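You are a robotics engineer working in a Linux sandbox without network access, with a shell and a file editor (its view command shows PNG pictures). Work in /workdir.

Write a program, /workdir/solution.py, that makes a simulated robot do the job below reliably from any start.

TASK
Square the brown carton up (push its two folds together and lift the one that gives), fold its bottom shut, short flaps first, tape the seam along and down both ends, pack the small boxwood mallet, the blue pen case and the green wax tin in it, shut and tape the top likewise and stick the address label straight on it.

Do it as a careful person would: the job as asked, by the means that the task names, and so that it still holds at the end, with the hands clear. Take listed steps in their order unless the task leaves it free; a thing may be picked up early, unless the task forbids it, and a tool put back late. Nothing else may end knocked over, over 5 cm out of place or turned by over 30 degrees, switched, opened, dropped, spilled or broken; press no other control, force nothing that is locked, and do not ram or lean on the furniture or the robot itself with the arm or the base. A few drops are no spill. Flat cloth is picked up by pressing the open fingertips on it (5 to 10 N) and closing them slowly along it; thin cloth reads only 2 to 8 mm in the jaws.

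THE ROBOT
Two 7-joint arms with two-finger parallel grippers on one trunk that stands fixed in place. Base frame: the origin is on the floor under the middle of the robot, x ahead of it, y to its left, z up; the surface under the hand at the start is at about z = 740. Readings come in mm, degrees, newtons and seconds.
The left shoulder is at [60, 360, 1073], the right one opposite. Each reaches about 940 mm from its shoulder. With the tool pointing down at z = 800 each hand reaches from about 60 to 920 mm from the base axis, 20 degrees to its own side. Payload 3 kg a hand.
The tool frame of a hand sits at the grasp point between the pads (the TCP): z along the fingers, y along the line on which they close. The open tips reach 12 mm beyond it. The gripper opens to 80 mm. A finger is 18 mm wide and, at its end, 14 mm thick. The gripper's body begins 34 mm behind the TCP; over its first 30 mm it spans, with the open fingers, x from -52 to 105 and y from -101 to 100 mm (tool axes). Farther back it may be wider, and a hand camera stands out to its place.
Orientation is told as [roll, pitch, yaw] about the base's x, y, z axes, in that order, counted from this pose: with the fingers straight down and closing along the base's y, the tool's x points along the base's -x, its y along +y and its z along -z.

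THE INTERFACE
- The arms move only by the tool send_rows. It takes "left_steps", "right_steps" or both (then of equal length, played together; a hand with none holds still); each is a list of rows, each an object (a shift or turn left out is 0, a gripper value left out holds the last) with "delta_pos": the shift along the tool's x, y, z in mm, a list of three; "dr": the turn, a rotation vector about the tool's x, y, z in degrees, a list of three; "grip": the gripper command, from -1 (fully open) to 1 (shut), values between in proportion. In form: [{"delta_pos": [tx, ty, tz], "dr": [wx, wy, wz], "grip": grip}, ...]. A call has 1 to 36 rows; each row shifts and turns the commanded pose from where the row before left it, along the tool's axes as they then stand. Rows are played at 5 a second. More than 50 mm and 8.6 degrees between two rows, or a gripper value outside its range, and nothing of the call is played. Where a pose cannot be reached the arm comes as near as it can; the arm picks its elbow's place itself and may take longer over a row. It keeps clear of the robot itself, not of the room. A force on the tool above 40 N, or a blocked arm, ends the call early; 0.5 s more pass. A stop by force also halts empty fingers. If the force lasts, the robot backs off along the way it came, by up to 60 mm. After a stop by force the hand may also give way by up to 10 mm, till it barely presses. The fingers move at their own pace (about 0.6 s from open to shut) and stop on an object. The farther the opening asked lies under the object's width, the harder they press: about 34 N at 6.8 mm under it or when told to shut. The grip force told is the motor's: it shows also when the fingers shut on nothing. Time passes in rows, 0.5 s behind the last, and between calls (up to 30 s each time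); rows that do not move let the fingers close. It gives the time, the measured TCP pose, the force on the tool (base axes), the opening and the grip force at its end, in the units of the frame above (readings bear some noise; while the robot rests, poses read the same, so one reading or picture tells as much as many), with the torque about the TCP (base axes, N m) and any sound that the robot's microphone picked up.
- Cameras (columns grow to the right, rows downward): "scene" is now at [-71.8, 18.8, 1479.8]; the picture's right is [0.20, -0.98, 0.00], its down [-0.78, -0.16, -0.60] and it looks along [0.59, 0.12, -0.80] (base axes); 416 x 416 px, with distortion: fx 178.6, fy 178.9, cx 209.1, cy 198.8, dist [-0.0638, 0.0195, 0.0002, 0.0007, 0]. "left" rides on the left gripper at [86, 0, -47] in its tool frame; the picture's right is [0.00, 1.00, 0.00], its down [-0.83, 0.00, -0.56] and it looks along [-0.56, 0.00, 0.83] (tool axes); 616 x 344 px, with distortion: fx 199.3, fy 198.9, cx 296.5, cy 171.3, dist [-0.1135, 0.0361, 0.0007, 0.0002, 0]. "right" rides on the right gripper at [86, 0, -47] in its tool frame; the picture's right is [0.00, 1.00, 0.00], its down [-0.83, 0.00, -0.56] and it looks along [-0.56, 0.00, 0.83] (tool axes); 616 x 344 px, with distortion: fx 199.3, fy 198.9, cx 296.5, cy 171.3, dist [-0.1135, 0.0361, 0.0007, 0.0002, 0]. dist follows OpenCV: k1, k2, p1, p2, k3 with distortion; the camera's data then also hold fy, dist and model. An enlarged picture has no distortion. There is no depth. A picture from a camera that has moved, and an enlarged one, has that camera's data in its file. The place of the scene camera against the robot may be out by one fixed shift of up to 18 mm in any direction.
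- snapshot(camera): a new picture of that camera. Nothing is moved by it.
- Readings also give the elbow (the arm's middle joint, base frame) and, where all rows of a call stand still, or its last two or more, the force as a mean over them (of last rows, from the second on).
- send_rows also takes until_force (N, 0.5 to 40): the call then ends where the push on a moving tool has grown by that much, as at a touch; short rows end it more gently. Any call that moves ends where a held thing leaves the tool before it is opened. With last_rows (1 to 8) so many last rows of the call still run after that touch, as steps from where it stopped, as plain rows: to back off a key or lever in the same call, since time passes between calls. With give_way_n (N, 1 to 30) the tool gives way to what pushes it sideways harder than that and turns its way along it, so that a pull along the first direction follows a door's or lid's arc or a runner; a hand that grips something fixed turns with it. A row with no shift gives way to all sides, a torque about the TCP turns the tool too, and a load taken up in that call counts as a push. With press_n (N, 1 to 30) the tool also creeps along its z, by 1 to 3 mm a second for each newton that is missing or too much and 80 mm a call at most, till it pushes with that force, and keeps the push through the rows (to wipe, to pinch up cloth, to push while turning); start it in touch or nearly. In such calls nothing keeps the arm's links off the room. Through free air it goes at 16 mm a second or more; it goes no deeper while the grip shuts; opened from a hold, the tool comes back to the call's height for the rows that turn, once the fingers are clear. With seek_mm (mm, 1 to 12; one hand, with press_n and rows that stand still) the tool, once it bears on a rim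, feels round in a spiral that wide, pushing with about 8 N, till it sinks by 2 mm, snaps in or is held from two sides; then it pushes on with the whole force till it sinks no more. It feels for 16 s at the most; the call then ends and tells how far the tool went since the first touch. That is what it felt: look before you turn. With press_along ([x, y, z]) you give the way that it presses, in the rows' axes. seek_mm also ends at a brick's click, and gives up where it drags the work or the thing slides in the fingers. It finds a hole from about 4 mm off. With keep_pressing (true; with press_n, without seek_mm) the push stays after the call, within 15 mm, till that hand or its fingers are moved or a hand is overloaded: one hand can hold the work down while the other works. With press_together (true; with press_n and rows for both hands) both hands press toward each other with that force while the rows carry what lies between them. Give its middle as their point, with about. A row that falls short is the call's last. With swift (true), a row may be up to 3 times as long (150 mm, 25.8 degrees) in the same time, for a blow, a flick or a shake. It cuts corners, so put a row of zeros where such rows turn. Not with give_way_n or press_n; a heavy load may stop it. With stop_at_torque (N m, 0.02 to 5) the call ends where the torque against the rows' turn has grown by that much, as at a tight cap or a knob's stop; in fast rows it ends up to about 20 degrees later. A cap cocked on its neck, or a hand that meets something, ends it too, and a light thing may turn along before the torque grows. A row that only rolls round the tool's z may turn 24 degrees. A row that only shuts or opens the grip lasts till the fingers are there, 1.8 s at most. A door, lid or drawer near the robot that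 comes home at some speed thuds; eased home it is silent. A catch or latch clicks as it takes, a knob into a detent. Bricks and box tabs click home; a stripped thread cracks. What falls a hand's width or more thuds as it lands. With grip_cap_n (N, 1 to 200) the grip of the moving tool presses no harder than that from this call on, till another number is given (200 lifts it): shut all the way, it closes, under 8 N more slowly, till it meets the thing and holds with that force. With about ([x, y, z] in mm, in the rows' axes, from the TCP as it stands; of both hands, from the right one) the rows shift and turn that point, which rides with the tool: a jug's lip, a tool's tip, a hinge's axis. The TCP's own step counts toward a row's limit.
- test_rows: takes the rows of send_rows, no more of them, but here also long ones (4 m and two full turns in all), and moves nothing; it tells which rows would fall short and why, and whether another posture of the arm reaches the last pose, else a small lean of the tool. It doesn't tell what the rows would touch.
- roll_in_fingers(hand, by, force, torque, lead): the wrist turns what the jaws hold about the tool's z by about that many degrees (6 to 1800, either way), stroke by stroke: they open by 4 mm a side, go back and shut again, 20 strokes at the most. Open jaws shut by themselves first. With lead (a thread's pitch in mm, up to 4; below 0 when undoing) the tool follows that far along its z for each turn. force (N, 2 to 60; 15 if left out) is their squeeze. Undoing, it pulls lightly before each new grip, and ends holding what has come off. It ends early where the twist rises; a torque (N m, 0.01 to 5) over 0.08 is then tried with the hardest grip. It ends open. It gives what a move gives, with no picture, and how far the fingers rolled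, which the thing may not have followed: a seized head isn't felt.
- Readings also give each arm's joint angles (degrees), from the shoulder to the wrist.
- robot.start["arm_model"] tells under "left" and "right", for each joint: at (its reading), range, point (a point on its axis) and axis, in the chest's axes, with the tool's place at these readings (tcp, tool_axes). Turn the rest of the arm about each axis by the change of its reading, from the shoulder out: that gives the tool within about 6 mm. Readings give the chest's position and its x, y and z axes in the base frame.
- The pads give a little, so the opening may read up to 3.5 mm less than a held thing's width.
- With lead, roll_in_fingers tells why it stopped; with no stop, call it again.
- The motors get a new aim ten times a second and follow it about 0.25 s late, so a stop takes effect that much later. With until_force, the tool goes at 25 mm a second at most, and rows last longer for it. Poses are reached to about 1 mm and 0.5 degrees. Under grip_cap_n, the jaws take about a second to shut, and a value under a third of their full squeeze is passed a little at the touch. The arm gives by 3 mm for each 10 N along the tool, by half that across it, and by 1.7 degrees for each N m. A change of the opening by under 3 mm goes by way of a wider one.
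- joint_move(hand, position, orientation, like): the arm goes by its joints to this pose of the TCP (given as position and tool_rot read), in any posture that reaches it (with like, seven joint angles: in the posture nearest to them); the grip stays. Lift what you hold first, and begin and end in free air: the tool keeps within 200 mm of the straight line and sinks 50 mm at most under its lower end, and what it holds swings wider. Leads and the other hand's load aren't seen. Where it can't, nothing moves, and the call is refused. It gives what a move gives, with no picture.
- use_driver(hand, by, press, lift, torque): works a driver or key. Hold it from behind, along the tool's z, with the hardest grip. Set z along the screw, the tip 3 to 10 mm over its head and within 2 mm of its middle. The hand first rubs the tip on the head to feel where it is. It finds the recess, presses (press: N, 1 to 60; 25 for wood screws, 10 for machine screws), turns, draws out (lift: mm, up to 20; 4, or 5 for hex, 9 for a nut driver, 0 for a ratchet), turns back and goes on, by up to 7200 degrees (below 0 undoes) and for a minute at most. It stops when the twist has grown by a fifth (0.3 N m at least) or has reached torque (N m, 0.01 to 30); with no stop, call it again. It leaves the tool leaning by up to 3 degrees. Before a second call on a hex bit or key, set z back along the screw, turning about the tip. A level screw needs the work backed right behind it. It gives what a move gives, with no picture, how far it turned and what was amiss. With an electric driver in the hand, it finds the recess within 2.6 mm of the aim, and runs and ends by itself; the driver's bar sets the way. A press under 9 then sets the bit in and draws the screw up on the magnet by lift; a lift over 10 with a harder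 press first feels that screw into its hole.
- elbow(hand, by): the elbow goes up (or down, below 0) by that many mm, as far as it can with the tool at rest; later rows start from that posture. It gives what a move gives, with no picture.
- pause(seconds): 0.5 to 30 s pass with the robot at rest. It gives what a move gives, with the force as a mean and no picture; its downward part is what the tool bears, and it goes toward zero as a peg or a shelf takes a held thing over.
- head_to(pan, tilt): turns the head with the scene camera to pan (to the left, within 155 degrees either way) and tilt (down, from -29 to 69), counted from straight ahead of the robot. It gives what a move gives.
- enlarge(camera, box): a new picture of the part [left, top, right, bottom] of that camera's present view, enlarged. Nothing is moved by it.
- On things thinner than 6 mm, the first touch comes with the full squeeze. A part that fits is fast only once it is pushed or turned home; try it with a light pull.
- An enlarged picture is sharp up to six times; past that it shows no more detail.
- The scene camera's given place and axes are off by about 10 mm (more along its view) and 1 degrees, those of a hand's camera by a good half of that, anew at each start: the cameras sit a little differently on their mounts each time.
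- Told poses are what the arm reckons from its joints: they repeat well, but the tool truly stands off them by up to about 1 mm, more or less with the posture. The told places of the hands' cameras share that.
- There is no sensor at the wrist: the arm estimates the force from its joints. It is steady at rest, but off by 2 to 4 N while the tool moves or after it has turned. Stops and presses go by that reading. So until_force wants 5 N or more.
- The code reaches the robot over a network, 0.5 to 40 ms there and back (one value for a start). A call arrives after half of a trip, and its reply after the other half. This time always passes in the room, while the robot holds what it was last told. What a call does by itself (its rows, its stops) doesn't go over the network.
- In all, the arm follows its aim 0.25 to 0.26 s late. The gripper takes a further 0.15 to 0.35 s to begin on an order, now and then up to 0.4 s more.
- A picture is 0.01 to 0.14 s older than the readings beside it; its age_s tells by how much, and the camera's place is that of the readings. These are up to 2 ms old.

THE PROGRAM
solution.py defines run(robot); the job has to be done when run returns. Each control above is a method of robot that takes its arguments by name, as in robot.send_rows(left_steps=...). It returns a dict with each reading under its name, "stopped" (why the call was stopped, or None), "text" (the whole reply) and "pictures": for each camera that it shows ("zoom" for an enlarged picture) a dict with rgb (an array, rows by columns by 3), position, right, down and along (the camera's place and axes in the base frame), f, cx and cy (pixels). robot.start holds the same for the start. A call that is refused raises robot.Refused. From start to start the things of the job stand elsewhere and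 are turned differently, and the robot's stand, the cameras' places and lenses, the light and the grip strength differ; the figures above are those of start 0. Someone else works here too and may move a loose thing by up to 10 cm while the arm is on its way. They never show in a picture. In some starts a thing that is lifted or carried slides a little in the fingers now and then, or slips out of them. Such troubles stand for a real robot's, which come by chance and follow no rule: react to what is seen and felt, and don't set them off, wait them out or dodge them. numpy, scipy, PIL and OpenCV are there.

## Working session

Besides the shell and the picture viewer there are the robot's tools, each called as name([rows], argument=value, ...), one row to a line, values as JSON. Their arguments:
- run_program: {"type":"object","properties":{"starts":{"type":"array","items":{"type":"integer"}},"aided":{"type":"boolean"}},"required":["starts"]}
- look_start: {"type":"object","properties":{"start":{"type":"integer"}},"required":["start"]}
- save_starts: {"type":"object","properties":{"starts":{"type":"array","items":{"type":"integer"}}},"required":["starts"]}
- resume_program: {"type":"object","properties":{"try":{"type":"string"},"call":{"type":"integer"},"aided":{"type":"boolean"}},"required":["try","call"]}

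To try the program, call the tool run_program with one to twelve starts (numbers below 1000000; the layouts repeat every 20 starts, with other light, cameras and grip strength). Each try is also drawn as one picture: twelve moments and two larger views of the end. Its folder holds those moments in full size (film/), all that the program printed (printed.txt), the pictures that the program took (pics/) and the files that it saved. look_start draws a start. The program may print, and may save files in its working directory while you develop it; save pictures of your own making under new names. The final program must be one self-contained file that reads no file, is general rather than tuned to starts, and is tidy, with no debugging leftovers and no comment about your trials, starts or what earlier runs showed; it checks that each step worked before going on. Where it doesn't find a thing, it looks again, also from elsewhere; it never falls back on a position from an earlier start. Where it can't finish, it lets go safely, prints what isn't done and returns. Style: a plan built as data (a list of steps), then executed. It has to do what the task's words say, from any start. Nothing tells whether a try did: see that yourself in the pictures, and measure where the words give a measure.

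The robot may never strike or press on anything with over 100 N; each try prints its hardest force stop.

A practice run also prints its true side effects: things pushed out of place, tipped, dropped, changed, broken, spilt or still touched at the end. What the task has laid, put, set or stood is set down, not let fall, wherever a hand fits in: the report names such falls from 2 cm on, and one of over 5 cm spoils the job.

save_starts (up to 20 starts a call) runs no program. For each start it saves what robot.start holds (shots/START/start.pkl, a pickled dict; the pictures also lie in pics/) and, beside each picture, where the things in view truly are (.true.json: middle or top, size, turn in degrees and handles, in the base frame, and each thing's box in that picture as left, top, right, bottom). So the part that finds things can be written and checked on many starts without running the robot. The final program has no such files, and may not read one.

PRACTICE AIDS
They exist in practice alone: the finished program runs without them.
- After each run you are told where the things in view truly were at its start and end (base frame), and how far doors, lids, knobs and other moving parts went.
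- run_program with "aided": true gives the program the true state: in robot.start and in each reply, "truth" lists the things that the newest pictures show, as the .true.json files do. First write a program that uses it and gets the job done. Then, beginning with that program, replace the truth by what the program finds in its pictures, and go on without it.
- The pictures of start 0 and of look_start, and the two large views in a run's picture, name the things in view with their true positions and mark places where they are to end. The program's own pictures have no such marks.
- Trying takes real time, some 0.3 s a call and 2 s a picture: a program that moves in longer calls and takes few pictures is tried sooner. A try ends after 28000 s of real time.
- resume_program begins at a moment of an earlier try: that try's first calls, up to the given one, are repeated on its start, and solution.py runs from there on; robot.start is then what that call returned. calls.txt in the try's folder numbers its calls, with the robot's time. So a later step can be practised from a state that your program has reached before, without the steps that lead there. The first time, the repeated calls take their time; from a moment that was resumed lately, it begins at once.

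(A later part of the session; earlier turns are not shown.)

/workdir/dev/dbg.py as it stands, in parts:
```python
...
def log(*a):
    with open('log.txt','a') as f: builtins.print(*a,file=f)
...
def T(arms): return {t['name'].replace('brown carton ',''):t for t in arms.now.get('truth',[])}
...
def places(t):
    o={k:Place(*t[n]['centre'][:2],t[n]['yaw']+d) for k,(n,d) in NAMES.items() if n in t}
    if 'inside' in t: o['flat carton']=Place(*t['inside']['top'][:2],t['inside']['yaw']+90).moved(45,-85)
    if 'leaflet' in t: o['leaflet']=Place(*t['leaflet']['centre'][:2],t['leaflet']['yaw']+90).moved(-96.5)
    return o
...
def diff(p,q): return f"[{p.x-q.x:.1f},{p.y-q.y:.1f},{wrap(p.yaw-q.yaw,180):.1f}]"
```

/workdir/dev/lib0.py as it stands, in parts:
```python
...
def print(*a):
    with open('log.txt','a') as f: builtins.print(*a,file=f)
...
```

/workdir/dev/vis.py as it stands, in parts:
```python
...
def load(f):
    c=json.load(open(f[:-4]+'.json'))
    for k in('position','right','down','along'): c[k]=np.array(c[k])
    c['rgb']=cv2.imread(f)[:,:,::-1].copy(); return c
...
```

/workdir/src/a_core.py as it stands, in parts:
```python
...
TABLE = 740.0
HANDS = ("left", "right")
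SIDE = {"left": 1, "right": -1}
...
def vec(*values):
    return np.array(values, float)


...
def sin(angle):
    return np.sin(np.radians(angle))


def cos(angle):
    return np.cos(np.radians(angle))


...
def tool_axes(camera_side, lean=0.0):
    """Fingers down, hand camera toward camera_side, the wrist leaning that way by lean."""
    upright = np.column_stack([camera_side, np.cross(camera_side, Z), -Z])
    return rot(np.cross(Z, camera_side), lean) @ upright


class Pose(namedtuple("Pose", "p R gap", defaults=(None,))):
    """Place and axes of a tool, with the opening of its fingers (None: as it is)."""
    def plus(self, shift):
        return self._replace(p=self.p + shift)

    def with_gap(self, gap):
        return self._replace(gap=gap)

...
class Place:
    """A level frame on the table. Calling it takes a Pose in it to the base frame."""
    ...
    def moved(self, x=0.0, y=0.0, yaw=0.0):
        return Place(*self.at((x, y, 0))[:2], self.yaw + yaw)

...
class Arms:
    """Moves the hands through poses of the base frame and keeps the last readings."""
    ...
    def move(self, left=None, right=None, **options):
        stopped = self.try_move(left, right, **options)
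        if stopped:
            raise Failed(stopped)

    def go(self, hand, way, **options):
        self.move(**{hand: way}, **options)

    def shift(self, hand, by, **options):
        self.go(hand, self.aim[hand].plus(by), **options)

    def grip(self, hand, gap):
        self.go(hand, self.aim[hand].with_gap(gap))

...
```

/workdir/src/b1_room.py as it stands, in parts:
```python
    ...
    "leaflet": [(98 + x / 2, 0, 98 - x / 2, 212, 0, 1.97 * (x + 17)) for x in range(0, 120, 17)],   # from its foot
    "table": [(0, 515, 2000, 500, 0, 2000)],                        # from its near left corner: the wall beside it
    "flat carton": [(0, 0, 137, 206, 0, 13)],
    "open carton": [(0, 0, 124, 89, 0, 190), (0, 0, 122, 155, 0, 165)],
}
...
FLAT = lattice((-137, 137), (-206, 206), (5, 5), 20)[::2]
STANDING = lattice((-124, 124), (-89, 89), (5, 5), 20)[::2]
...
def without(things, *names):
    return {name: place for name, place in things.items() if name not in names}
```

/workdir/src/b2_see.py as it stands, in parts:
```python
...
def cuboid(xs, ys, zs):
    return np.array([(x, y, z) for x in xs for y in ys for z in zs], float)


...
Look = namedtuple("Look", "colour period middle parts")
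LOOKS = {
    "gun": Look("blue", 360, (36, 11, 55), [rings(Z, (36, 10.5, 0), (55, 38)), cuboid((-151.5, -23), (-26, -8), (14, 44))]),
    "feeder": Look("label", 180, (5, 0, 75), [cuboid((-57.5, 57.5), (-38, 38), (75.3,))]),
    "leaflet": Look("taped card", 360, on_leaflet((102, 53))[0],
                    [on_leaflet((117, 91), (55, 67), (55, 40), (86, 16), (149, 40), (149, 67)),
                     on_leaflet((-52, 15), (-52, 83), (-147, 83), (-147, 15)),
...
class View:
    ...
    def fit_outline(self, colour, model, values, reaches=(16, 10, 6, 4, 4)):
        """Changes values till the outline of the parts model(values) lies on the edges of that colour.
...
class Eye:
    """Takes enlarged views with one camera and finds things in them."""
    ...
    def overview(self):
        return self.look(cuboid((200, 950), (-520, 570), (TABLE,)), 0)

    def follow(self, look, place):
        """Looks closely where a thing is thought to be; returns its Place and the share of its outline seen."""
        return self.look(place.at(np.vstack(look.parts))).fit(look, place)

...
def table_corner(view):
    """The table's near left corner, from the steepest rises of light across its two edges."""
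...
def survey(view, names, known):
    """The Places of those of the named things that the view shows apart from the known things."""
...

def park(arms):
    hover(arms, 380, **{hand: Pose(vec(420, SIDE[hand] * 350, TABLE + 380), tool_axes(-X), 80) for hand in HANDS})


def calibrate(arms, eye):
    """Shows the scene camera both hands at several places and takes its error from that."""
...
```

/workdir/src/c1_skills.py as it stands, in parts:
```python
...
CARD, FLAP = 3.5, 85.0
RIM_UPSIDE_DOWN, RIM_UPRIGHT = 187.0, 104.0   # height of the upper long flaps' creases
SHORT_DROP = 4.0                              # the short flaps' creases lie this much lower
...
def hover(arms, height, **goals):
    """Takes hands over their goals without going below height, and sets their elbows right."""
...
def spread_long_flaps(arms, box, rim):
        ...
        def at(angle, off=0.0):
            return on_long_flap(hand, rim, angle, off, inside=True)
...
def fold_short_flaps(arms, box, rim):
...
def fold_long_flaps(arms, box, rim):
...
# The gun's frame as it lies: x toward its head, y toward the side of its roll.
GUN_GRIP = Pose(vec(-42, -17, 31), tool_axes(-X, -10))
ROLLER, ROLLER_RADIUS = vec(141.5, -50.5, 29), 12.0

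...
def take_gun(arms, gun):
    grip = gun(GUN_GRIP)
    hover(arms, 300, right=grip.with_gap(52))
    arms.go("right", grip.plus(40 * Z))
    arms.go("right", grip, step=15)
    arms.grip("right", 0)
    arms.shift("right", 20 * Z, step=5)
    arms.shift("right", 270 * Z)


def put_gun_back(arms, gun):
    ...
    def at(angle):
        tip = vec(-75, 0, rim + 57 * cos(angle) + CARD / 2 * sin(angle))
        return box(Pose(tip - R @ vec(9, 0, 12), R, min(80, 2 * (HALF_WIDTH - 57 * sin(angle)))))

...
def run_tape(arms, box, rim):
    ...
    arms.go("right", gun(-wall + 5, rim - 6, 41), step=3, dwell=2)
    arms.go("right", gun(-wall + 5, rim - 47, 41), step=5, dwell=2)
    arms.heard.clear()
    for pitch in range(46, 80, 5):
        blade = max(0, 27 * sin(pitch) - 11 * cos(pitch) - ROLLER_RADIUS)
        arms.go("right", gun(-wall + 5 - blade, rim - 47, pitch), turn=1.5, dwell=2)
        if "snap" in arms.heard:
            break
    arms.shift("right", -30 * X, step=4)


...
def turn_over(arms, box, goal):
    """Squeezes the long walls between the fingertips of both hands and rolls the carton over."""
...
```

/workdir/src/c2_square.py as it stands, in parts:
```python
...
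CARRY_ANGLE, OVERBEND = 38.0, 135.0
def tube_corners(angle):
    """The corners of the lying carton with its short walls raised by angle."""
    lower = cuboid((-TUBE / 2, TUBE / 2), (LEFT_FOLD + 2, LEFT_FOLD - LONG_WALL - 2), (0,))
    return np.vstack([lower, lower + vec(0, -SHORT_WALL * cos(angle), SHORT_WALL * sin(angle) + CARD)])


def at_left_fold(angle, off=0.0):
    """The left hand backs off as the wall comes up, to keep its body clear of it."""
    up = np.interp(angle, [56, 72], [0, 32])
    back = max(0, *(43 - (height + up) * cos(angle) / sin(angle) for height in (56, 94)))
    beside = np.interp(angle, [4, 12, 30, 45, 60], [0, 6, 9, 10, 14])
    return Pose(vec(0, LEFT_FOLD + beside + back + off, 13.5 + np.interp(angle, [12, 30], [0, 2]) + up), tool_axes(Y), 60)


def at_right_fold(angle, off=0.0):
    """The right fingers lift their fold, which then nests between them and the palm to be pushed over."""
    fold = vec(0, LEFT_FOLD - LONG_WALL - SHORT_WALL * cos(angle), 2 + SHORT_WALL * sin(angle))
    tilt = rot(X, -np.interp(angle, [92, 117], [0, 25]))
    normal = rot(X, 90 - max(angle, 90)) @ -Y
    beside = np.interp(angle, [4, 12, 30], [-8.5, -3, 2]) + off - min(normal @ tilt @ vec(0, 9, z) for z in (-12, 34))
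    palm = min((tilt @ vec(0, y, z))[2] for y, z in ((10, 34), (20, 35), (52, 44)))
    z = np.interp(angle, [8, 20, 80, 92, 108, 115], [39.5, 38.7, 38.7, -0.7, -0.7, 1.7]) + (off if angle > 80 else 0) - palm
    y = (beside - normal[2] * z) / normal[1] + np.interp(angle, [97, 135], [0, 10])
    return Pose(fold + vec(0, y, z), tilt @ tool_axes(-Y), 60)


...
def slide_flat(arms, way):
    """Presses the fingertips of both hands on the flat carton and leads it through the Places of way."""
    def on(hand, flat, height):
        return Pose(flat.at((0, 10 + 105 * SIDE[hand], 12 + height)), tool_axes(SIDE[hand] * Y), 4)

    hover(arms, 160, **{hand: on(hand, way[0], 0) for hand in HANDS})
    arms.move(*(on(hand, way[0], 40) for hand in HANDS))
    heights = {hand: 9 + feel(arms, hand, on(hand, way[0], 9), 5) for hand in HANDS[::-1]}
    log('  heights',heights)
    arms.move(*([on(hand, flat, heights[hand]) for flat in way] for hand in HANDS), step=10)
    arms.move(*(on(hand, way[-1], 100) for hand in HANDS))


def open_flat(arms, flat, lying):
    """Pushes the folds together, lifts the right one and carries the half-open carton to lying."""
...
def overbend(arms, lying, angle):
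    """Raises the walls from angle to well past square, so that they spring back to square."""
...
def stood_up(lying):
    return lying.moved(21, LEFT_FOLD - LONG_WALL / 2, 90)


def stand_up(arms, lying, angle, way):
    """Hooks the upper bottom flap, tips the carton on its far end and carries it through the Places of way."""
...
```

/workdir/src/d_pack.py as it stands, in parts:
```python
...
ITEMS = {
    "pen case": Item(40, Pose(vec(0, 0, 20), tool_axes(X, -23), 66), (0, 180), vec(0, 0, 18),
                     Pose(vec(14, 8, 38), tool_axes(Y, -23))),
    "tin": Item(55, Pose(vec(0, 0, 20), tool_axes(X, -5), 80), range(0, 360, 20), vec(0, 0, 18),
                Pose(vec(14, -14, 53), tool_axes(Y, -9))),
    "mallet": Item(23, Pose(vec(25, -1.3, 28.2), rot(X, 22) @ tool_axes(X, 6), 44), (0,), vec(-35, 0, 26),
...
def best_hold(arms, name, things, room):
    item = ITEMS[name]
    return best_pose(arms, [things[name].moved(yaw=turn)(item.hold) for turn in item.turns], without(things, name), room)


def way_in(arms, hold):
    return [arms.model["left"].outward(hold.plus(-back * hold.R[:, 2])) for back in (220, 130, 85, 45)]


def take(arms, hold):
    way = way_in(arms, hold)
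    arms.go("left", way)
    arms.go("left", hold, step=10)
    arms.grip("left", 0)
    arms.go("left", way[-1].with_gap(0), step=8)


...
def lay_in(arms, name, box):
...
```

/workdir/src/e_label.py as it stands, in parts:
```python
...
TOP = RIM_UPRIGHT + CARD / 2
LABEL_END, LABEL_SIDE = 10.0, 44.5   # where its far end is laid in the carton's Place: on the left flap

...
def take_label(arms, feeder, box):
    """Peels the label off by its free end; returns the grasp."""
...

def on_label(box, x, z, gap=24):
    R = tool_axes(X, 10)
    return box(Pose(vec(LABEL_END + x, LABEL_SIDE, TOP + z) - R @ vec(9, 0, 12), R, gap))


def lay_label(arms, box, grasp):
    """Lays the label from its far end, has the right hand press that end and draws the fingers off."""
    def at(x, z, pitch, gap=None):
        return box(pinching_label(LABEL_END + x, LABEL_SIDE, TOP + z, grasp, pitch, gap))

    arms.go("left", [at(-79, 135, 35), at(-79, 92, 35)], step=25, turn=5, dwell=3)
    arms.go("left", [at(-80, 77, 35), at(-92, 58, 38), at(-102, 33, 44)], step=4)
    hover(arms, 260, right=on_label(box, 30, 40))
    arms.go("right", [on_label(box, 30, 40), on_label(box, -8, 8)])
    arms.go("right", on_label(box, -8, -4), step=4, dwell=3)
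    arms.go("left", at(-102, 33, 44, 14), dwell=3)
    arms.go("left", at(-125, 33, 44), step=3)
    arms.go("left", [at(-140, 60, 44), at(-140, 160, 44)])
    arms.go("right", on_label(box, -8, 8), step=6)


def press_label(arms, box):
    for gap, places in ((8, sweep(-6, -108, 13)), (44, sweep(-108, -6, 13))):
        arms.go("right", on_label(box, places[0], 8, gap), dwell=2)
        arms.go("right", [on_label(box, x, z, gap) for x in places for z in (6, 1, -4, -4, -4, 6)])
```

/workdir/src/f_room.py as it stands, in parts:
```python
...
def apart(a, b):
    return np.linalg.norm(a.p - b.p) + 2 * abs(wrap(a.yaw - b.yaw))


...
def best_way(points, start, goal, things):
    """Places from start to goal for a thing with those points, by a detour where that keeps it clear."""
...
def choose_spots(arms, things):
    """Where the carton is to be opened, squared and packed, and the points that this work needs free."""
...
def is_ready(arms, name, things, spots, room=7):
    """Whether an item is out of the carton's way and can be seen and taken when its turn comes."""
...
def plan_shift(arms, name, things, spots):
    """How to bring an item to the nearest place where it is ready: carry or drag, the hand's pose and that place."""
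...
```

View /workdir/view/a.png

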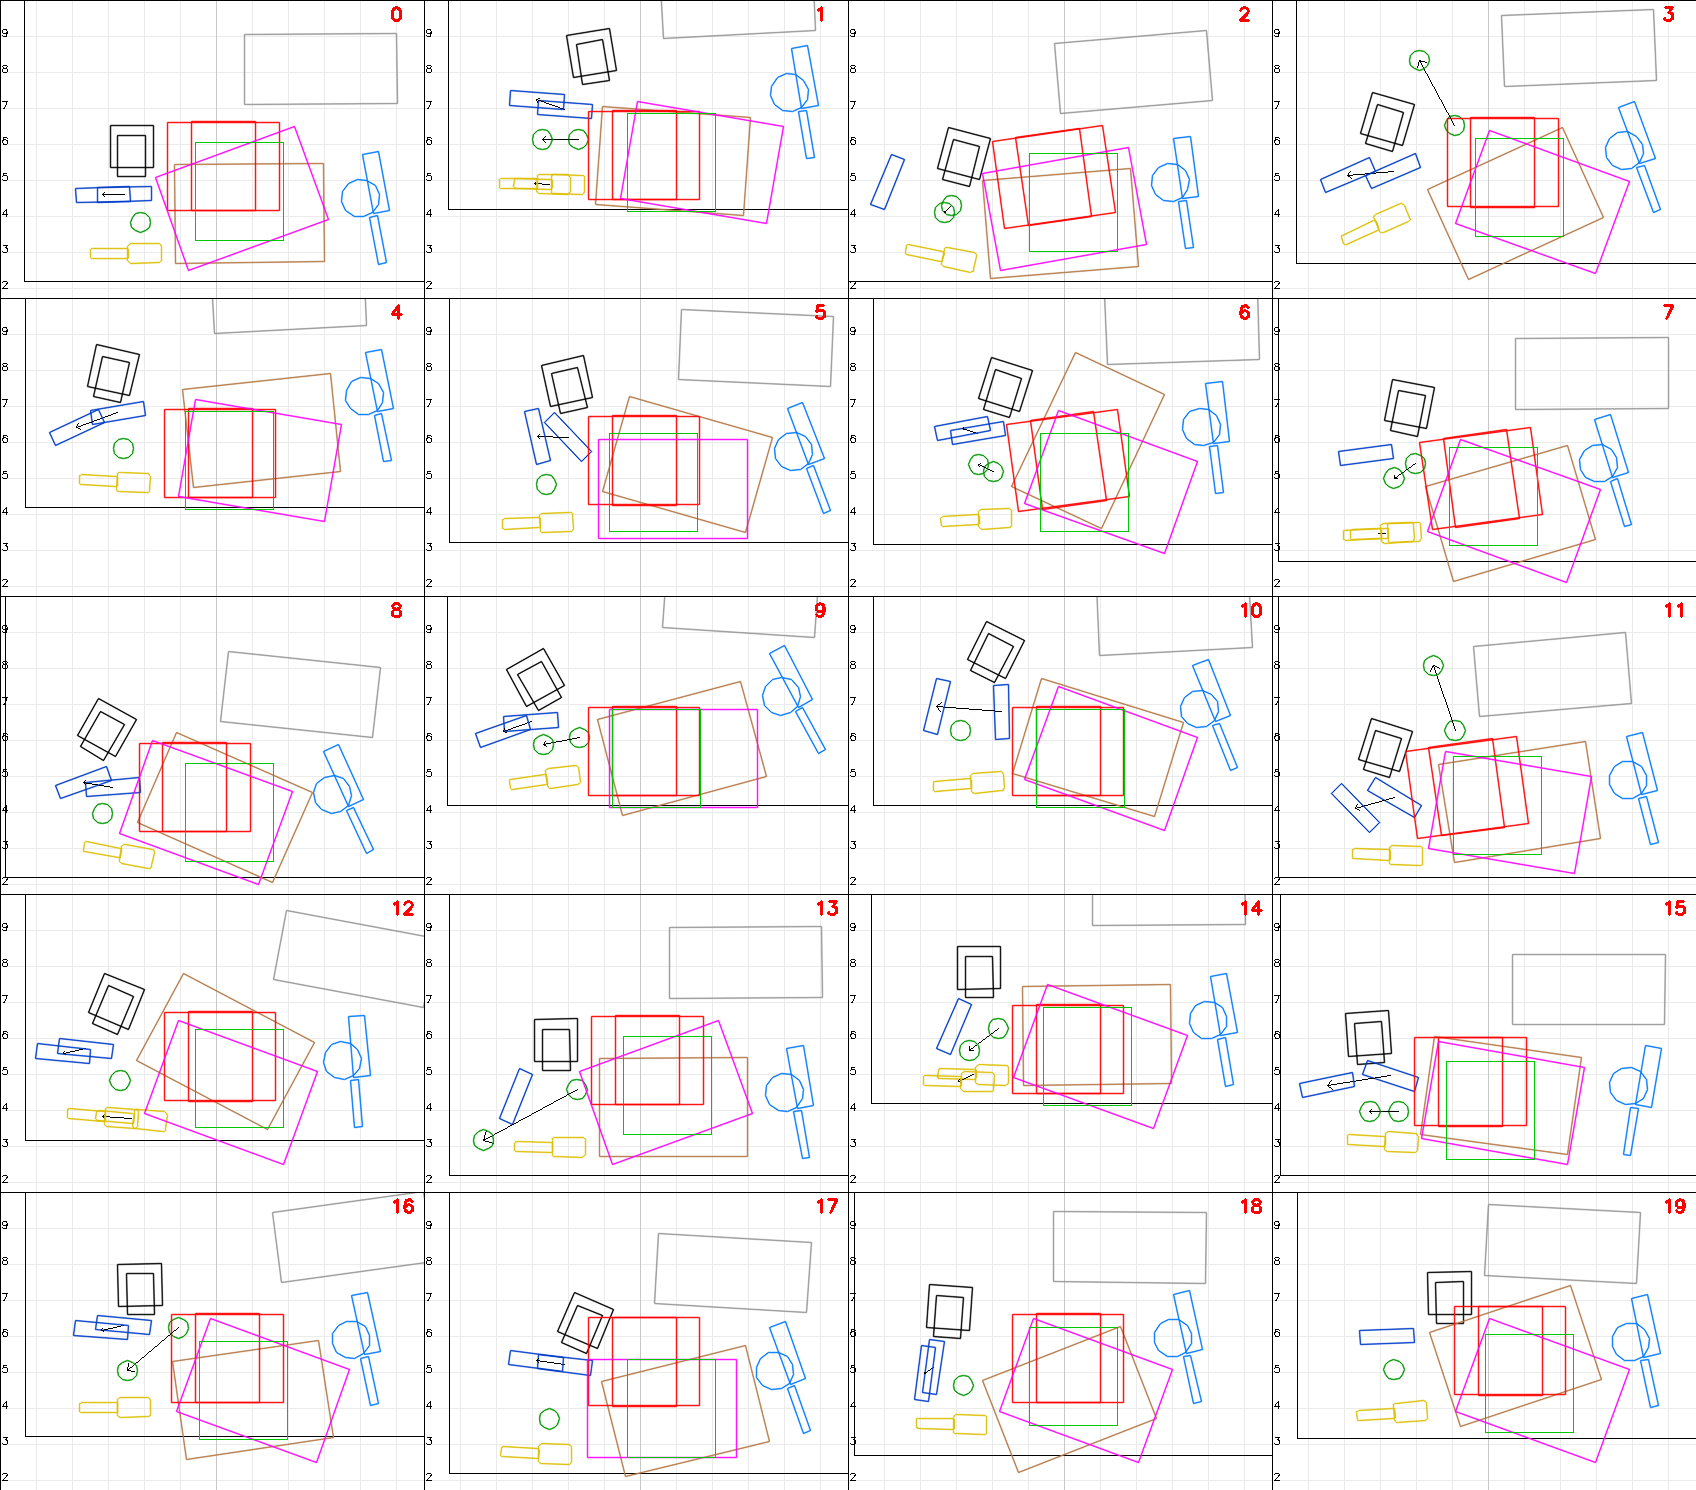

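```bash
cd /workdir && python3 - <<'E'
s=open('src/b1_room.py').read()
s=s.replace('''[(0, 515, 2000, 500, 0, 2000)],                        # from its near left corner: the wall beside it''','''[(0, 515, 2000, 500, 0, 2000), (1200, 0, 500, 2000, 0, 2000)],   # from its near left corner: the walls''')
open('src/b1_room.py','w').write(s)
s=open('src/e_label.py').read()
s=s.replace("LABEL_END, LABEL_SIDE = 10.0, 44.5","LABEL_END, LABEL_SIDE = 57.0, 43.5")
s=s.replace("def on_label(box, x, z, gap=24):\n    R = tool_axes(X, 10)","def on_label(box, x, z, gap=24, lean=26):\n    R = tool_axes(X, lean)")
s=s.replace("at(-92, 58, 38), at(-102, 33, 44)]","at(-90, 60, 42), at(-98, 43, 52)]").replace("at(-102, 33, 44, 14)","at(-98, 43, 52, 14)").replace("at(-125, 33, 44)","at(-122, 45, 52)").replace("[at(-140, 60, 44), at(-140, 160, 44)]","[at(-140, 70, 52), at(-140, 170, 52)]")
s=s.replace("on_label(box, places[0], 8, gap)","on_label(box, places[0], 8, gap, 10)").replace("on_label(box, x, z, gap) for","on_label(box, x, z, gap, 10) for")
open('src/e_label.py','w').write(s)
s=open('src/c1_skills.py').read()
s=s.replace('''    arms.shift("right", -30 * X, step=4)
''','''    arms.shift("right", box.R @ (-30 * X), step=4)
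    arms.move(arms.aim["left"].plus(60 * Z), arms.aim["right"].plus(120 * Z))
    arms.go("right", gun(-40, rim + 80, 80).plus(-150 * Y))
''')
s=s.replace('''    grip = gun(GUN_GRIP)
    hover(arms, 300, right=grip.with_gap(52))
''','''    grip = gun(GUN_GRIP)
''').replace("tool_axes(-X, -10))\n","tool_axes(-X, -10))\n")
open('src/c1_skills.py','w').write(s)
s=open('src/b2_see.py').read()
s=s.replace('''def park(arms):
    hover(arms, 380, **{hand: Pose(vec(420, SIDE[hand] * 350, TABLE + 380), tool_axes(-X), 80) for hand in HANDS})''','''def park(arms, hands=HANDS):
    hover(arms, 380, **{hand: Pose(vec(420, SIDE[hand] * 350, TABLE + 380), tool_axes(-X), 80) for hand in hands})''')
open('src/b2_see.py','w').write(s)
E
cat > src/g_job.py <<'E'


# ---------------------------------------------------------------- the job

def carton_look(rim, long_angle, short_angle):
    """The standing carton with its upper flaps folded inward by those angles."""
    def flap(out, half, across, height, angle):
        return np.array([half * out + height * Z + way * np.cross(Z, out) + reach * (Z * cos(angle) - out * sin(angle))
                         for way in (-across, across) for reach in (0, FLAP)])

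    parts = [cuboid((-124, 124), (-89, 89), (0, rim + 1.5))]
    for side in (1, -1):
        parts += [flap(side * Y, 88, 120, rim, long_angle), flap(side * X, 123, 85, rim - SHORT_DROP, short_angle)]
    return Look("taped card", 180, (0, 0, rim), parts)


class Job:
    """What is known of the table, and the steps of the work."""

    def __init__(self, robot):
        self.arms, self.things = Arms(robot), {}

    def look_around(self):
        park(self.arms)
        self.eye = Eye(self.arms)
        calibrate(self.arms, self.eye)
        park(self.arms)
        view = self.eye.overview()
        self.things = {**survey(view, LOOKS, {}), "table": table_corner(view)}
        for name in LOOKS:
            self.locate(name)
        self.spots = choose_spots(self.arms, self.things)
        log('  spots',*self.spots[:3])

    def locate(self, name):
        place, share = self.eye.follow(LOOKS[name], self.things[name])
        seen(self.arms,name,place,share,self.things[name])
        if share > 0.6:
            self.things[name] = place
        return self.things[name]

    def find_box(self, rim, long_angle, short_angle):
        look = carton_look(rim, long_angle, short_angle)
        box, share = self.eye.follow(look, self.box)
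        seen(self.arms,'box',box,share,self.box)
        self.box = box
        return box

    def make_room(self):
        for name in reversed(ITEMS):
            for _ in range(3):
                if is_ready(self.arms, name, self.things, self.spots):
                    break
                skill, pose, goal = plan_shift(self.arms, name, self.things, self.spots)
                log('  shift',name,skill.__name__,self.things[name],goal)
                hover(self.arms, 220, left=way_in(self.arms, pose)[0])
                place = self.things[name]
                self.locate(name)
                skill(self.arms, pose, place, goal)
                self.things[name] = goal
                park(self.arms, ["left"])
                self.locate(name)

    def slide_carton(self):
        for _ in range(3):
            flat = self.locate("flat carton")
            if apart(flat, self.spots.flat) < 10:
                break
            slide_flat(self.arms, best_way(FLAT, flat, self.spots.flat, without(self.things, "flat carton")))
            self.things["flat carton"] = self.spots.flat
            park(self.arms)

    def find_tube(self):
        view = self.eye.look(self.spots.lying.at(tube_corners(90)))
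        guess = self.spots.lying
        (x, y, yaw, angle), share = view.fit_outline("taped card", lambda v: [Place(*v[:3]).at(tube_corners(v[3]))], (guess.x, guess.y + 10, 0, 92))
        log('  tube',Place(x,y,yaw),round(angle),round(share,2))
        return Place(x, y, yaw), angle

    def square_up(self):
        open_flat(self.arms, self.things.pop("flat carton"), self.spots.lying)
        overbend(self.arms, self.spots.lying, CARRY_ANGLE)
        park(self.arms)

    def stand_carton_up(self):
        lying, angle = self.find_tube()
        stand_up(self.arms, lying, angle, best_way(STANDING, stood_up(lying), self.spots.work, self.things))
        self.box = self.spots.work
        park(self.arms)

    def spread(self, rim):
        spread_long_flaps(self.arms, self.find_box(rim, 0, 0), rim)
        park(self.arms)

    def shut(self, rim):
        fold_short_flaps(self.arms, self.find_box(rim, -50, 0), rim)
        park(self.arms)
        fold_long_flaps(self.arms, self.find_box(rim, -50, 66), rim)
        park(self.arms)

    def tape(self, rim):
        box = self.find_box(rim, 45, 66)
        hover(self.arms, 300, right=self.locate("gun")(GUN_GRIP).with_gap(52))
        gun = self.locate("gun")
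        take_gun(self.arms, gun)
        run_tape(self.arms, box, rim)
        put_gun_back(self.arms, gun)
        park(self.arms)
        self.find_box(rim, 90, 90)

    def turn_upright(self):
        turn_over(self.arms, self.box, self.spots.work)
        self.box = self.spots.work
        park(self.arms)

    def pack(self, name):
        box = self.find_box(RIM_UPRIGHT, -50, 0)
        self.locate(name)
        hold = best_hold(self.arms, name, {**self.things, "open carton": box}, 2)
        hover(self.arms, 260, left=way_in(self.arms, hold)[0])
        self.locate(name)
        take(self.arms, hold)
        self.arms.go("left", way_in(self.arms, hold.with_gap(0))[::-1], step=25)
        del self.things[name]
        lay_in(self.arms, name, box)
        park(self.arms, ["left"])

    def label(self):
        grasp = take_label(self.arms, self.locate("feeder"), self.box)
        lay_label(self.arms, self.box, grasp)
        park(self.arms, ["left"])
        press_label(self.arms, self.box)
        park(self.arms)
        self.find_box(RIM_UPRIGHT, 90, 90)


PLAN = [
    ("find the things", Job.look_around),
    ("make room", Job.make_room),
    ("slide the flat carton to where there is room", Job.slide_carton),
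    ("square the carton up", Job.square_up),
    ("stand the carton on its top", Job.stand_carton_up),
    ("spread the long bottom flaps", Job.spread, RIM_UPSIDE_DOWN),
    ("fold the bottom shut", Job.shut, RIM_UPSIDE_DOWN),
    ("tape the bottom", Job.tape, RIM_UPSIDE_DOWN),
    ("turn the carton upright", Job.turn_upright),
    ("spread the long top flaps", Job.spread, RIM_UPRIGHT),
    *((f"pack the {name}", Job.pack, name) for name in ITEMS),
    ("fold the top shut", Job.shut, RIM_UPRIGHT),
    ("tape the top", Job.tape, RIM_UPRIGHT),
    ("stick the label on", Job.label),
]


def run(robot):
    job = Job(robot)
    for title, step, *arguments in PLAN:
        log('==',title)
        step(job, *arguments)
E
cat >> dev/dbg.py <<'E'
def seen(arms,name,place,share,old):
    t=T(arms); P=places(t)
    if name=='box':
        P={}
        if 'brown carton' in t:
            c=t['brown carton']; P['box']=Place(*c['centre'][:2],c['yaw']).moved(y=-86.6 if c['centre'][2]<830 else 86.6)
    log('  seen',name,place,'%.2f'%share,'moved',diff(place,old),'err',diff(place,P[name]) if name in P else '?')
E
echo "PLAN=PLAN[:7]" > /tmp/r.py; dev/mk /tmp/r.py; cp -r src dev/bak_1
```

```text
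(no output)
```

run_program(starts=[0,6], aided=true)

```text
start 0: the program crashed; ended at 106 s after 66 calls; force stops 1, the hardest at 40 N; side effects: order box left is still touched; order box right is still touched; order box back is still touched; picture: runs/054_start0/film.png
truly, at the start (base frame, mm): brown carton middle [410.0, -5.0, 742.0], turned -90.0 degrees; small boxwood mallet middle [299.0, 252.0, 765.0], turned 0.0 degrees; brown carton inside top [365.0, -5.0, 828.0], turned -90.0 degrees; blue pen case middle [463.0, 255.0, 752.0], turned -88.0 degrees; green wax tin middle [385.0, 210.0, 752.0], turned -90.0 degrees; address label middle [570.0, 235.0, 815.0], turned -90.0 degrees; brown carton left wall middle [410.0, 30.0, 749.0], turned to 2.0 degrees (shut 90.0, open 0.0); brown carton left bottom flap middle [320.0, 30.0, 749.0], turned to 0.0 degrees (shut 90.0, open 0.0); brown carton left top flap middle [500.0, 30.0, 749.0], turned to 0.0 degrees (shut 90.0, open 0.0); brown carton front bottom flap middle [316.0, -5.0, 742.0], turned to 0.0 degrees (shut 90.0, open 0.0); brown carton front top flap middle [504.0, -5.0, 742.0], turned to 0.0 degrees (shut 90.0, open 0.0); brown carton back wall middle [410.0, -175.0, 752.0], turned to 178.0 degrees (shut 90.0, open 0.0); label feeder middle [596.0, 235.0, 777.0], turned -90.0 degrees; brown carton back bottom flap middle [316.0, -175.0, 752.0], turned to 0.0 degrees (shut 90.0, open 0.0); brown carton back top flap middle [504.0, -175.0, 752.0], turned to 0.0 degrees (shut 90.0, open 0.0)
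truly, at the end (base frame, mm): brown carton middle [470.0, -55.0, 742.0], turned -90.0 degrees; small boxwood mallet middle [299.0, 252.0, 765.0], turned 0.0 degrees; brown carton inside top [425.0, -56.0, 828.0], turned -90.0 degrees; blue pen case middle [461.0, 310.0, 752.0], turned -88.0 degrees; green wax tin middle [385.0, 210.0, 752.0], turned -90.0 degrees; address label middle [570.0, 235.0, 815.0], turned -90.0 degrees; brown carton right wall middle [471.0, -176.0, 829.0], turned to 90.8 degrees (shut 90.0, open 0.0); brown carton left wall middle [469.0, 68.0, 829.0], turned to 90.8 degrees (shut 90.0, open 0.0); brown carton right top flap middle [560.0, -175.0, 829.0], turned to 0.2 degrees (shut 90.0, open 0.0); brown carton right bottom flap middle [381.0, -176.0, 828.0], turned to 0.0 degrees (shut 90.0, open 0.0); brown carton left top flap middle [559.0, 68.0, 829.0], turned to 0.0 degrees (shut 90.0, open 0.0); brown carton left bottom flap middle [379.0, 67.0, 829.0], turned to 0.0 degrees (shut 90.0, open 0.0); brown carton back wall middle [470.0, -53.0, 916.0], turned to 89.2 degrees (shut 90.0, open 0.0); brown carton back top flap middle [564.0, -52.0, 916.0], turned to 0.0 degrees (shut 90.0, open 0.0); brown carton back bottom flap middle [376.0, -53.0, 915.0], turned to 0.0 degrees (shut 90.0, open 0.0); label feeder middle [596.0, 235.0, 777.0], turned -90.0 degrees
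truly, parts that move: brown carton left wall turns from 90 (shut) to 0 (open) degrees: 2 at the start, 2 to 90.8 on the way, 90.8 at the end; brown carton left bottom flap turns from 90 (shut) to 0 (open) degrees: 0 at the start, 0 to 0 on the way, 0 at the end; brown carton left top flap turns from 90 (shut) to 0 (open) degrees: 0 at the start, 0 to 0 on the way, 0 at the end; brown carton front bottom flap turns from 90 (shut) to 0 (open) degrees: 0 at the start, 0 to 0.3 on the way, 0.3 at the end; brown carton front top flap turns from 90 (shut) to 0 (open) degrees: 0 at the start, 0 to 0.4 on the way, 0.4 at the end; brown carton back wall turns from 90 (shut) to 0 (open) degrees: 178 at the start, 89.2 to 178 on the way, 89.2 at the end; brown carton back bottom flap turns from 90 (shut) to 0 (open) degrees: 0 at the start, 0 to 0 on the way, 0 at the end; brown carton back top flap turns from 90 (shut) to 0 (open) degrees: 0 at the start, 0 to 0 on the way, 0 at the end
Traceback (most recent call last):
  File "solution.py", line 1344, in run
    step(job, *arguments)
    ~~~~^^^^^^^^^^^^^^^^^
  File "solution.py", line 1267, in square_up
    overbend(self.arms, self.spots.lying, CARRY_ANGLE)
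    ~~~~~~~~^^^^^^^^^^^^^^^^^^^^^^^^^^^^^^^^^^^^^^^^^^
  File "solution.py", line 899, in overbend
    both(arms, lying, lambda hand: [at_fold(hand, a) for a in (*sweep(angle, 77, 3), *sweep(80, 94, 1))], dwell=2)
    ~~~~^^^^^^^^^^^^^^^^^^^^^^^^^^^^^^^^^^^^^^^^^^^^^^^^^^^^^^^^^^^^^^^^^^^^^^^^^^^^^^^^^^^^^^^^^^^^^^^^^^^^^^^^^^
  File "solution.py", line 653, in both
    arms.move(*([place(pose) for pose in way(hand)] for hand in HANDS), **options)
    ~~~~~~~~~^^^^^^^^^^^^^^^^^^^^^^^^^^^^^^^^^^^^^^^^^^^^^^^^^^^^^^^^^^^^^^^^^^^^^
  File "solution.py", line 259, in move
    raise Failed(stopped)
<run_path>.Failed: stopped in row 31 (right hand): the force on the tool passed its limit at 40 N (the readings are from after the stop); the commanded pose is now the measured one

start 6: the program crashed; ended at 65 s after 49 calls; force stops 0; side effects: none; picture: runs/054_start6/film.png
truly, at the start (base frame, mm): brown carton middle [533.0, -31.0, 742.0], turned -25.0 degrees; small boxwood mallet middle [385.0, 246.0, 765.0], turned 5.0 degrees; brown carton inside top [514.0, -72.0, 828.0], turned -25.0 degrees; blue pen case middle [628.0, 242.0, 752.0], turned -80.0 degrees; green wax tin middle [520.0, 198.0, 752.0], turned -81.0 degrees; address label middle [738.0, 172.0, 815.0], turned -108.0 degrees; brown carton left top flap middle [539.0, 65.0, 749.0], turned to 0.0 degrees (shut 90.0, open 0.0); brown carton front top flap middle [573.0, 54.0, 742.0], turned to 0.0 degrees (shut 90.0, open 0.0); label feeder middle [763.0, 164.0, 777.0], turned -108.0 degrees; brown carton left bottom flap middle [463.0, -98.0, 749.0], turned to 0.0 degrees (shut 90.0, open 0.0); brown carton front bottom flap middle [493.0, -116.0, 742.0], turned to 0.0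 degrees (shut 90.0, open 0.0); brown carton back bottom flap middle [647.0, -188.0, 752.0], turned to 0.0 degrees (shut 90.0, open 0.0); brown carton left wall middle [501.0, -16.0, 749.0], turned to 2.0 degrees (shut 90.0, open 0.0); brown carton back wall middle [687.0, -103.0, 752.0], turned to 178.0 degrees (shut 90.0, open 0.0); brown carton back top flap middle [727.0, -18.0, 752.0], turned to 0.0 degrees (shut 90.0, open 0.0); blue tape gun middle [611.0, -395.0, 769.0], turned 7.0 degrees
truly, at the end (base frame, mm): brown carton middle [533.0, -31.0, 742.0], turned -25.0 degrees; small boxwood mallet middle [385.0, 246.0, 765.0], turned 5.0 degrees; brown carton inside top [514.0, -72.0, 828.0], turned -25.0 degrees; blue pen case middle [640.0, 284.0, 752.0], turned -80.0 degrees; green wax tin middle [539.0, 238.0, 752.0], turned -81.0 degrees; address label middle [738.0, 172.0, 815.0], turned -108.0 degrees; brown carton back wall middle [687.0, -103.0, 752.0], turned to 178.0 degrees (shut 90.0, open 0.0); brown carton left wall middle [501.0, -16.0, 749.0], turned to 2.0 degrees (shut 90.0, open 0.0); brown carton back bottom flap middle [647.0, -188.0, 752.0], turned to 0.0 degrees (shut 90.0, open 0.0); brown carton back top flap middle [727.0, -18.0, 752.0], turned to 0.0 degrees (shut 90.0, open 0.0); brown carton left top flap middle [539.0, 65.0, 749.0], turned to 0.0 degrees (shut 90.0, open 0.0); brown carton left bottom flap middle [463.0, -98.0, 749.0], turned to 0.0 degrees (shut 90.0, open 0.0); brown carton front top flap middle [573.0, 54.0, 742.0], turned to 0.0 degrees (shut 90.0, open 0.0); brown carton front bottom flap middle [493.0, -116.0, 742.0], turned to 0.0 degrees (shut 90.0, open 0.0); label feeder middle [763.0, 164.0, 777.0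], turned -108.0 degrees; blue tape gun middle [611.0, -395.0, 769.0], turned 7.0 degrees
truly, parts that move: brown carton left top flap turns from 90 (shut) to 0 (open) degrees: 0 at the start, 0 to 0 on the way, 0 at the end; brown carton front top flap turns from 90 (shut) to 0 (open) degrees: 0 at the start, 0 to 0 on the way, 0 at the end; brown carton left bottom flap turns from 90 (shut) to 0 (open) degrees: 0 at the start, 0 to 0 on the way, 0 at the end; brown carton front bottom flap turns from 90 (shut) to 0 (open) degrees: 0 at the start, 0 to 0 on the way, 0 at the end; brown carton back bottom flap turns from 90 (shut) to 0 (open) degrees: 0 at the start, 0 to 0 on the way, 0 at the end; brown carton left wall turns from 90 (shut) to 0 (open) degrees: 2 at the start, 2 to 2 on the way, 2 at the end; brown carton back wall turns from 90 (shut) to 0 (open) degrees: 178 at the start, 178 to 178 on the way, 178 at the end; brown carton back top flap turns from 90 (shut) to 0 (open) degrees: 0 at the start, 0 to 0 on the way, 0 at the end
Traceback (most recent call last):
  File "solution.py", line 1344, in run
    step(job, *arguments)
    ~~~~^^^^^^^^^^^^^^^^^
  File "solution.py", line 1254, in slide_carton
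    slide_flat(self.arms, best_way(FLAT, flat, self.spots.flat, without(self.things, "flat carton")))
    ~~~~~~~~~~^^^^^^^^^^^^^^^^^^^^^^^^^^^^^^^^^^^^^^^^^^^^^^^^^^^^^^^^^^^^^^^^^^^^^^^^^^^^^^^^^^^^^^^
  File "solution.py", line 879, in slide_flat
    hover(arms, 160, **{hand: on(hand, way[0], 0) for hand in HANDS})
    ~~~~~^^^^^^^^^^^^^^^^^^^^^^^^^^^^^^^^^^^^^^^^^^^^^^^^^^^^^^^^^^^^
  File "solution.py", line 668, in hover
    arms.move(**ways, step=48, turn=8.5)
    ~~~~~~~~~^^^^^^^^^^^^^^^^^^^^^^^^^^^
  File "solution.py", line 259, in move
    raise Failed(stopped)
<run_path>.Failed: the left hand fell 12 mm short
```

```bash
cd /workdir; tail -n +8 runs/054_start0/log.txt | grep -v " hover " | cut -c1-150 | sed 's/ [a-z][a-z]:-\?0//g'; tail -3 runs/054_start6/log.txt | cut -c1-400; tail -1 runs/054_start6/replies.jsonl | python3 -c "
import json,sys; r=json.load(sys.stdin); print(r['tail'],r['left_joint angles'],r['right_joint angles'])"
```

```text
  seen gun (419,-416,10) 0.98 moved [0.4,0.1,0.2] err [-0.2,-0.2,0.4]
  seen feeder (569,236,0) 0.96 moved [0.3,0.7,-0.2] err [-0.6,0.9,0.1]
  seen leaflet (712,-290,0) 0.91 moved [0.3,0.4,-0.2] err ?
  seen pen case (462,256,-88) 1.00 moved [-0.3,0.2,0.4] err [-1.1,0.6,0.1]
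  seen tin (384,211,0) 0.91 moved [-0.2,0.4,0.4] err [-0.8,0.7,-89.8]
  seen mallet (298,253,90) 0.87 moved [0.1,0.8,0.6] err [-0.7,1.1,0.3]
  seen flat carton (410,-91,0) 0.91 moved [0.5,1.0,-0.2] err [-0.0,-0.7,0.3]
  spots (450,-70,20) (470,-150,0) (540,-20,0)
== make room
  shift pen case drag (462,256,-88) (460,316,-88)
26 swing t27 l[430,329,1092] F[1,-1,-1] g80 q[5,-33,0,147,0,65,-35] 
28 swing t30 l[436,316,1075] F[0,-2,-1] g80 q[-15,-32,20,148,12,63,-68] 
  seen pen case (462,256,-88) 1.00 moved [0.0,0.0,-0.0] err [-1.1,0.7,0.1]
31 drag t35 l[460,256,821] F[4,-3,-4] g80 
32 feel t37 l[461,256,780] F[3,-2,-4] g80 
33 feel t38 l[461,256,778] F[3,-2,-3] g80 
34 feel t40 l[461,256,777] F[4,-3,-4] g80 
35 feel t41 l[460,256,776] F[4,-1,-3] g80 
36 feel t42 l[460,256,776] F[2,-2,3] g80 
37 feel t43 l[460,256,776] F[1,-2,6] g80 
38 drag t46 l[459,315,776] F[3,-5,4] g80 
39 drag t48 l[458,316,992] F[3,-3,-4] g80 
41 swing t55 l[421,350,1120] F[-1,-1,0] g80 q[2,-36,0,145,0,70,2] 
  seen pen case (461,311,-88) 1.00 moved [0.8,-4.4,-0.0] err [-0.5,1.2,0.1]
== slide the flat carton to where there is room
  seen flat carton (410,-91,0) 0.93 moved [-0.0,0.0,0.0] err [-0.1,-0.7,0.3]
45 swing t61 r[410,-186,900] F[-1,-1,1] g4 q[28,-8,-1,158,0,30,-63] 
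46 slide_flat t62 l[409,25,793] F[2,-3,-1] g4 r[410,-185,792] F[-1,0,0] g4 
47 feel t64 r[411,-186,765] F[-2,0,1] g4 C[410,-5,743]y-90t0 
48 feel t65 r[410,-186,764] F[-2,-1,3] g4 C[410,-5,746]y-90t2 
49 feel t66 r[410,-186,764] F[-2,-1,6] g4 
50 feel t67 r[410,-186,764] F[-4,-1,12] g4 
51 feel t69 l[408,25,767] F[-1,-2,1] g4 rF[-5,-2,13] 
52 feel t70 l[408,25,766] F[1,-1,3] g4 rF[-5,-2,13] C[410,-5,744]y-90t1 
53 feel t71 l[408,25,764] F[1,-1,3] g4 rF[-6,-2,14] C[410,-5,743]y-90t1 
54 feel t72 l[408,25,763] F[1,-1,3] g4 rF[-6,-1,14] C[410,-5,742]y-90t0 
55 feel t74 l[408,25,762] F[0,2,7] g4 rF[-6,-2,15] 
  heights {'right': np.float64(8.5), 'left': np.float64(7.0)}
56 slide_flat t76 l[410,37,763] F[1,-3,5] g4 r[482,-159,766] F[-7,-4,17] g4 C[418,9,742]y-71t0 
57 slide_flat t78 l[410,38,852] F[2,-3,-2] g4 r[482,-159,851] F[0,-2,0] g4 
  seen flat carton (446,-72,19) 0.93 moved [-4.5,-2.0,-1.0] err [-0.7,-1.3,-0.0]
== square the carton up
61 open_flat t87 l[373,138,774] F[3,-2,-3] g60 r[518,-282,774] F[-2,0,1] g60 
62 open_flat t88 l[373,138,754] F[3,0,-3] g60 r[518,-282,754] F[-1,0,0] g60 
63 open_flat t91 l[376,130,754] F[-6,23,5] g60 r[515,-275,754] F[6,-24,0] g60 C[419,8,742]y-71t0 
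64 open_flat t95 l[375,132,755] F[0,2,-4] g60 r[505,-243,852] F[0,-4,0] g60 C[419,9,743]y-71t0 lw:37 
65 open_flat t99 l[469,66,755] F[2,4,-4] g60 r[470,-331,851] F[-1,-5,2] g60 C[471,-65,742]y-90t0 lw:38 
66 overbend t106 l[470,122,788] F[2,0,-2] g60 r[470,-187,884] F[-1,-2,2] g60 C[470,-55,742]y-90t0 lw:91 stopped in row 31 (right hand): the force on t
== slide the flat carton to where there is room
  seen flat carton (611,-68,65) 0.90 moved [0.0,-0.0,-0.0] err [1.0,-0.5,-0.1]
49 hover t65 l[505,-9,907] F[0,-2,-3] g4 r[696,-108,900] F[0,-2,2] g4 
: [12.1, 48.5] [23.5, 18.5, 16.5, 121.1, -7.9, 41.2, -42.5] [20.1, 34.6, 1.8, 94.7, -1.5, 50.7, -67.4]
```

```bash
cd /workdir && python3 - <<'E'
s=open('src/c2_square.py').read()
s=s.replace("[4, 12, 30, 45, 60], [0, 6, 9, 10, 14]","[4, 12, 30, 45, 60, 85, 94], [0, 6, 9, 10, 14, 11, 10]")
s=s.replace("[8, 20, 80, 92, 108, 115], [39.5, 38.7, 38.7, -0.7, -0.7, 1.7]","[8, 20, 80, 91, 97, 108, 115], [39.5, 38.7, 38.7, 5, 1.5, 0, 1.7]")
s=s.replace("Pose(flat.at((0, 10 + 105 * SIDE[hand], 12 + height)), tool_axes(SIDE[hand] * Y), 4)","flat(Pose(vec(0, 95 * SIDE[hand], 12 + height), tool_axes(SIDE[hand] * Y), 30))")
s=s.replace("9), 5) for hand in HANDS[::-1]}","9), 4) for hand in HANDS}").replace("    log('  heights',heights)\n","")
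open('src/c2_square.py','w').write(s)
s=open('src/g_job.py').read()
s=s.replace('''        step(job, *arguments)
''','''        try:
            step(job, *arguments)
        except Exception as e:
            import traceback; log('FAIL',title,repr(e)[:200],[f'{f.name}:{f.lineno}' for f in traceback.extract_tb(e.__traceback__)[1:]]); return
''')
open('src/g_job.py','w').write(s)
E
cat > dev/sum <<'E'
#!/usr/bin/env python3
"""dev/sum RUN [regex] : per start the lines matching regex (default: FAIL and the two before)"""
import sys,glob,re
for d in sorted(glob.glob(f'/workdir/runs/{sys.argv[1]}_start*'),key=lambda d:int(re.findall(r'start(\d+)',d)[0])):
    s=re.findall(r'start(\d+)',d)[0]
    if len(sys.argv)>3 and s not in sys.argv[3:]: continue
    L=[re.sub(r' [a-z][a-z]:-?0\b','',l.rstrip()) for l in open(d+'/log.txt')]
    if len(sys.argv)>2 and sys.argv[2]: out=[l for l in L if re.search(sys.argv[2],l)]
    else: out=[x for i,l in enumerate(L) if l.startswith('FAIL') for x in L[i-1:i+1]] or ['ok '+[l for l in L if l[0].isdigit()][-1].split()[2]]
    for l in out: print(s+':',l.strip()[:230])
E
chmod +x dev/sum; dev/mk /tmp/r.py
```

```text
(no output)
```

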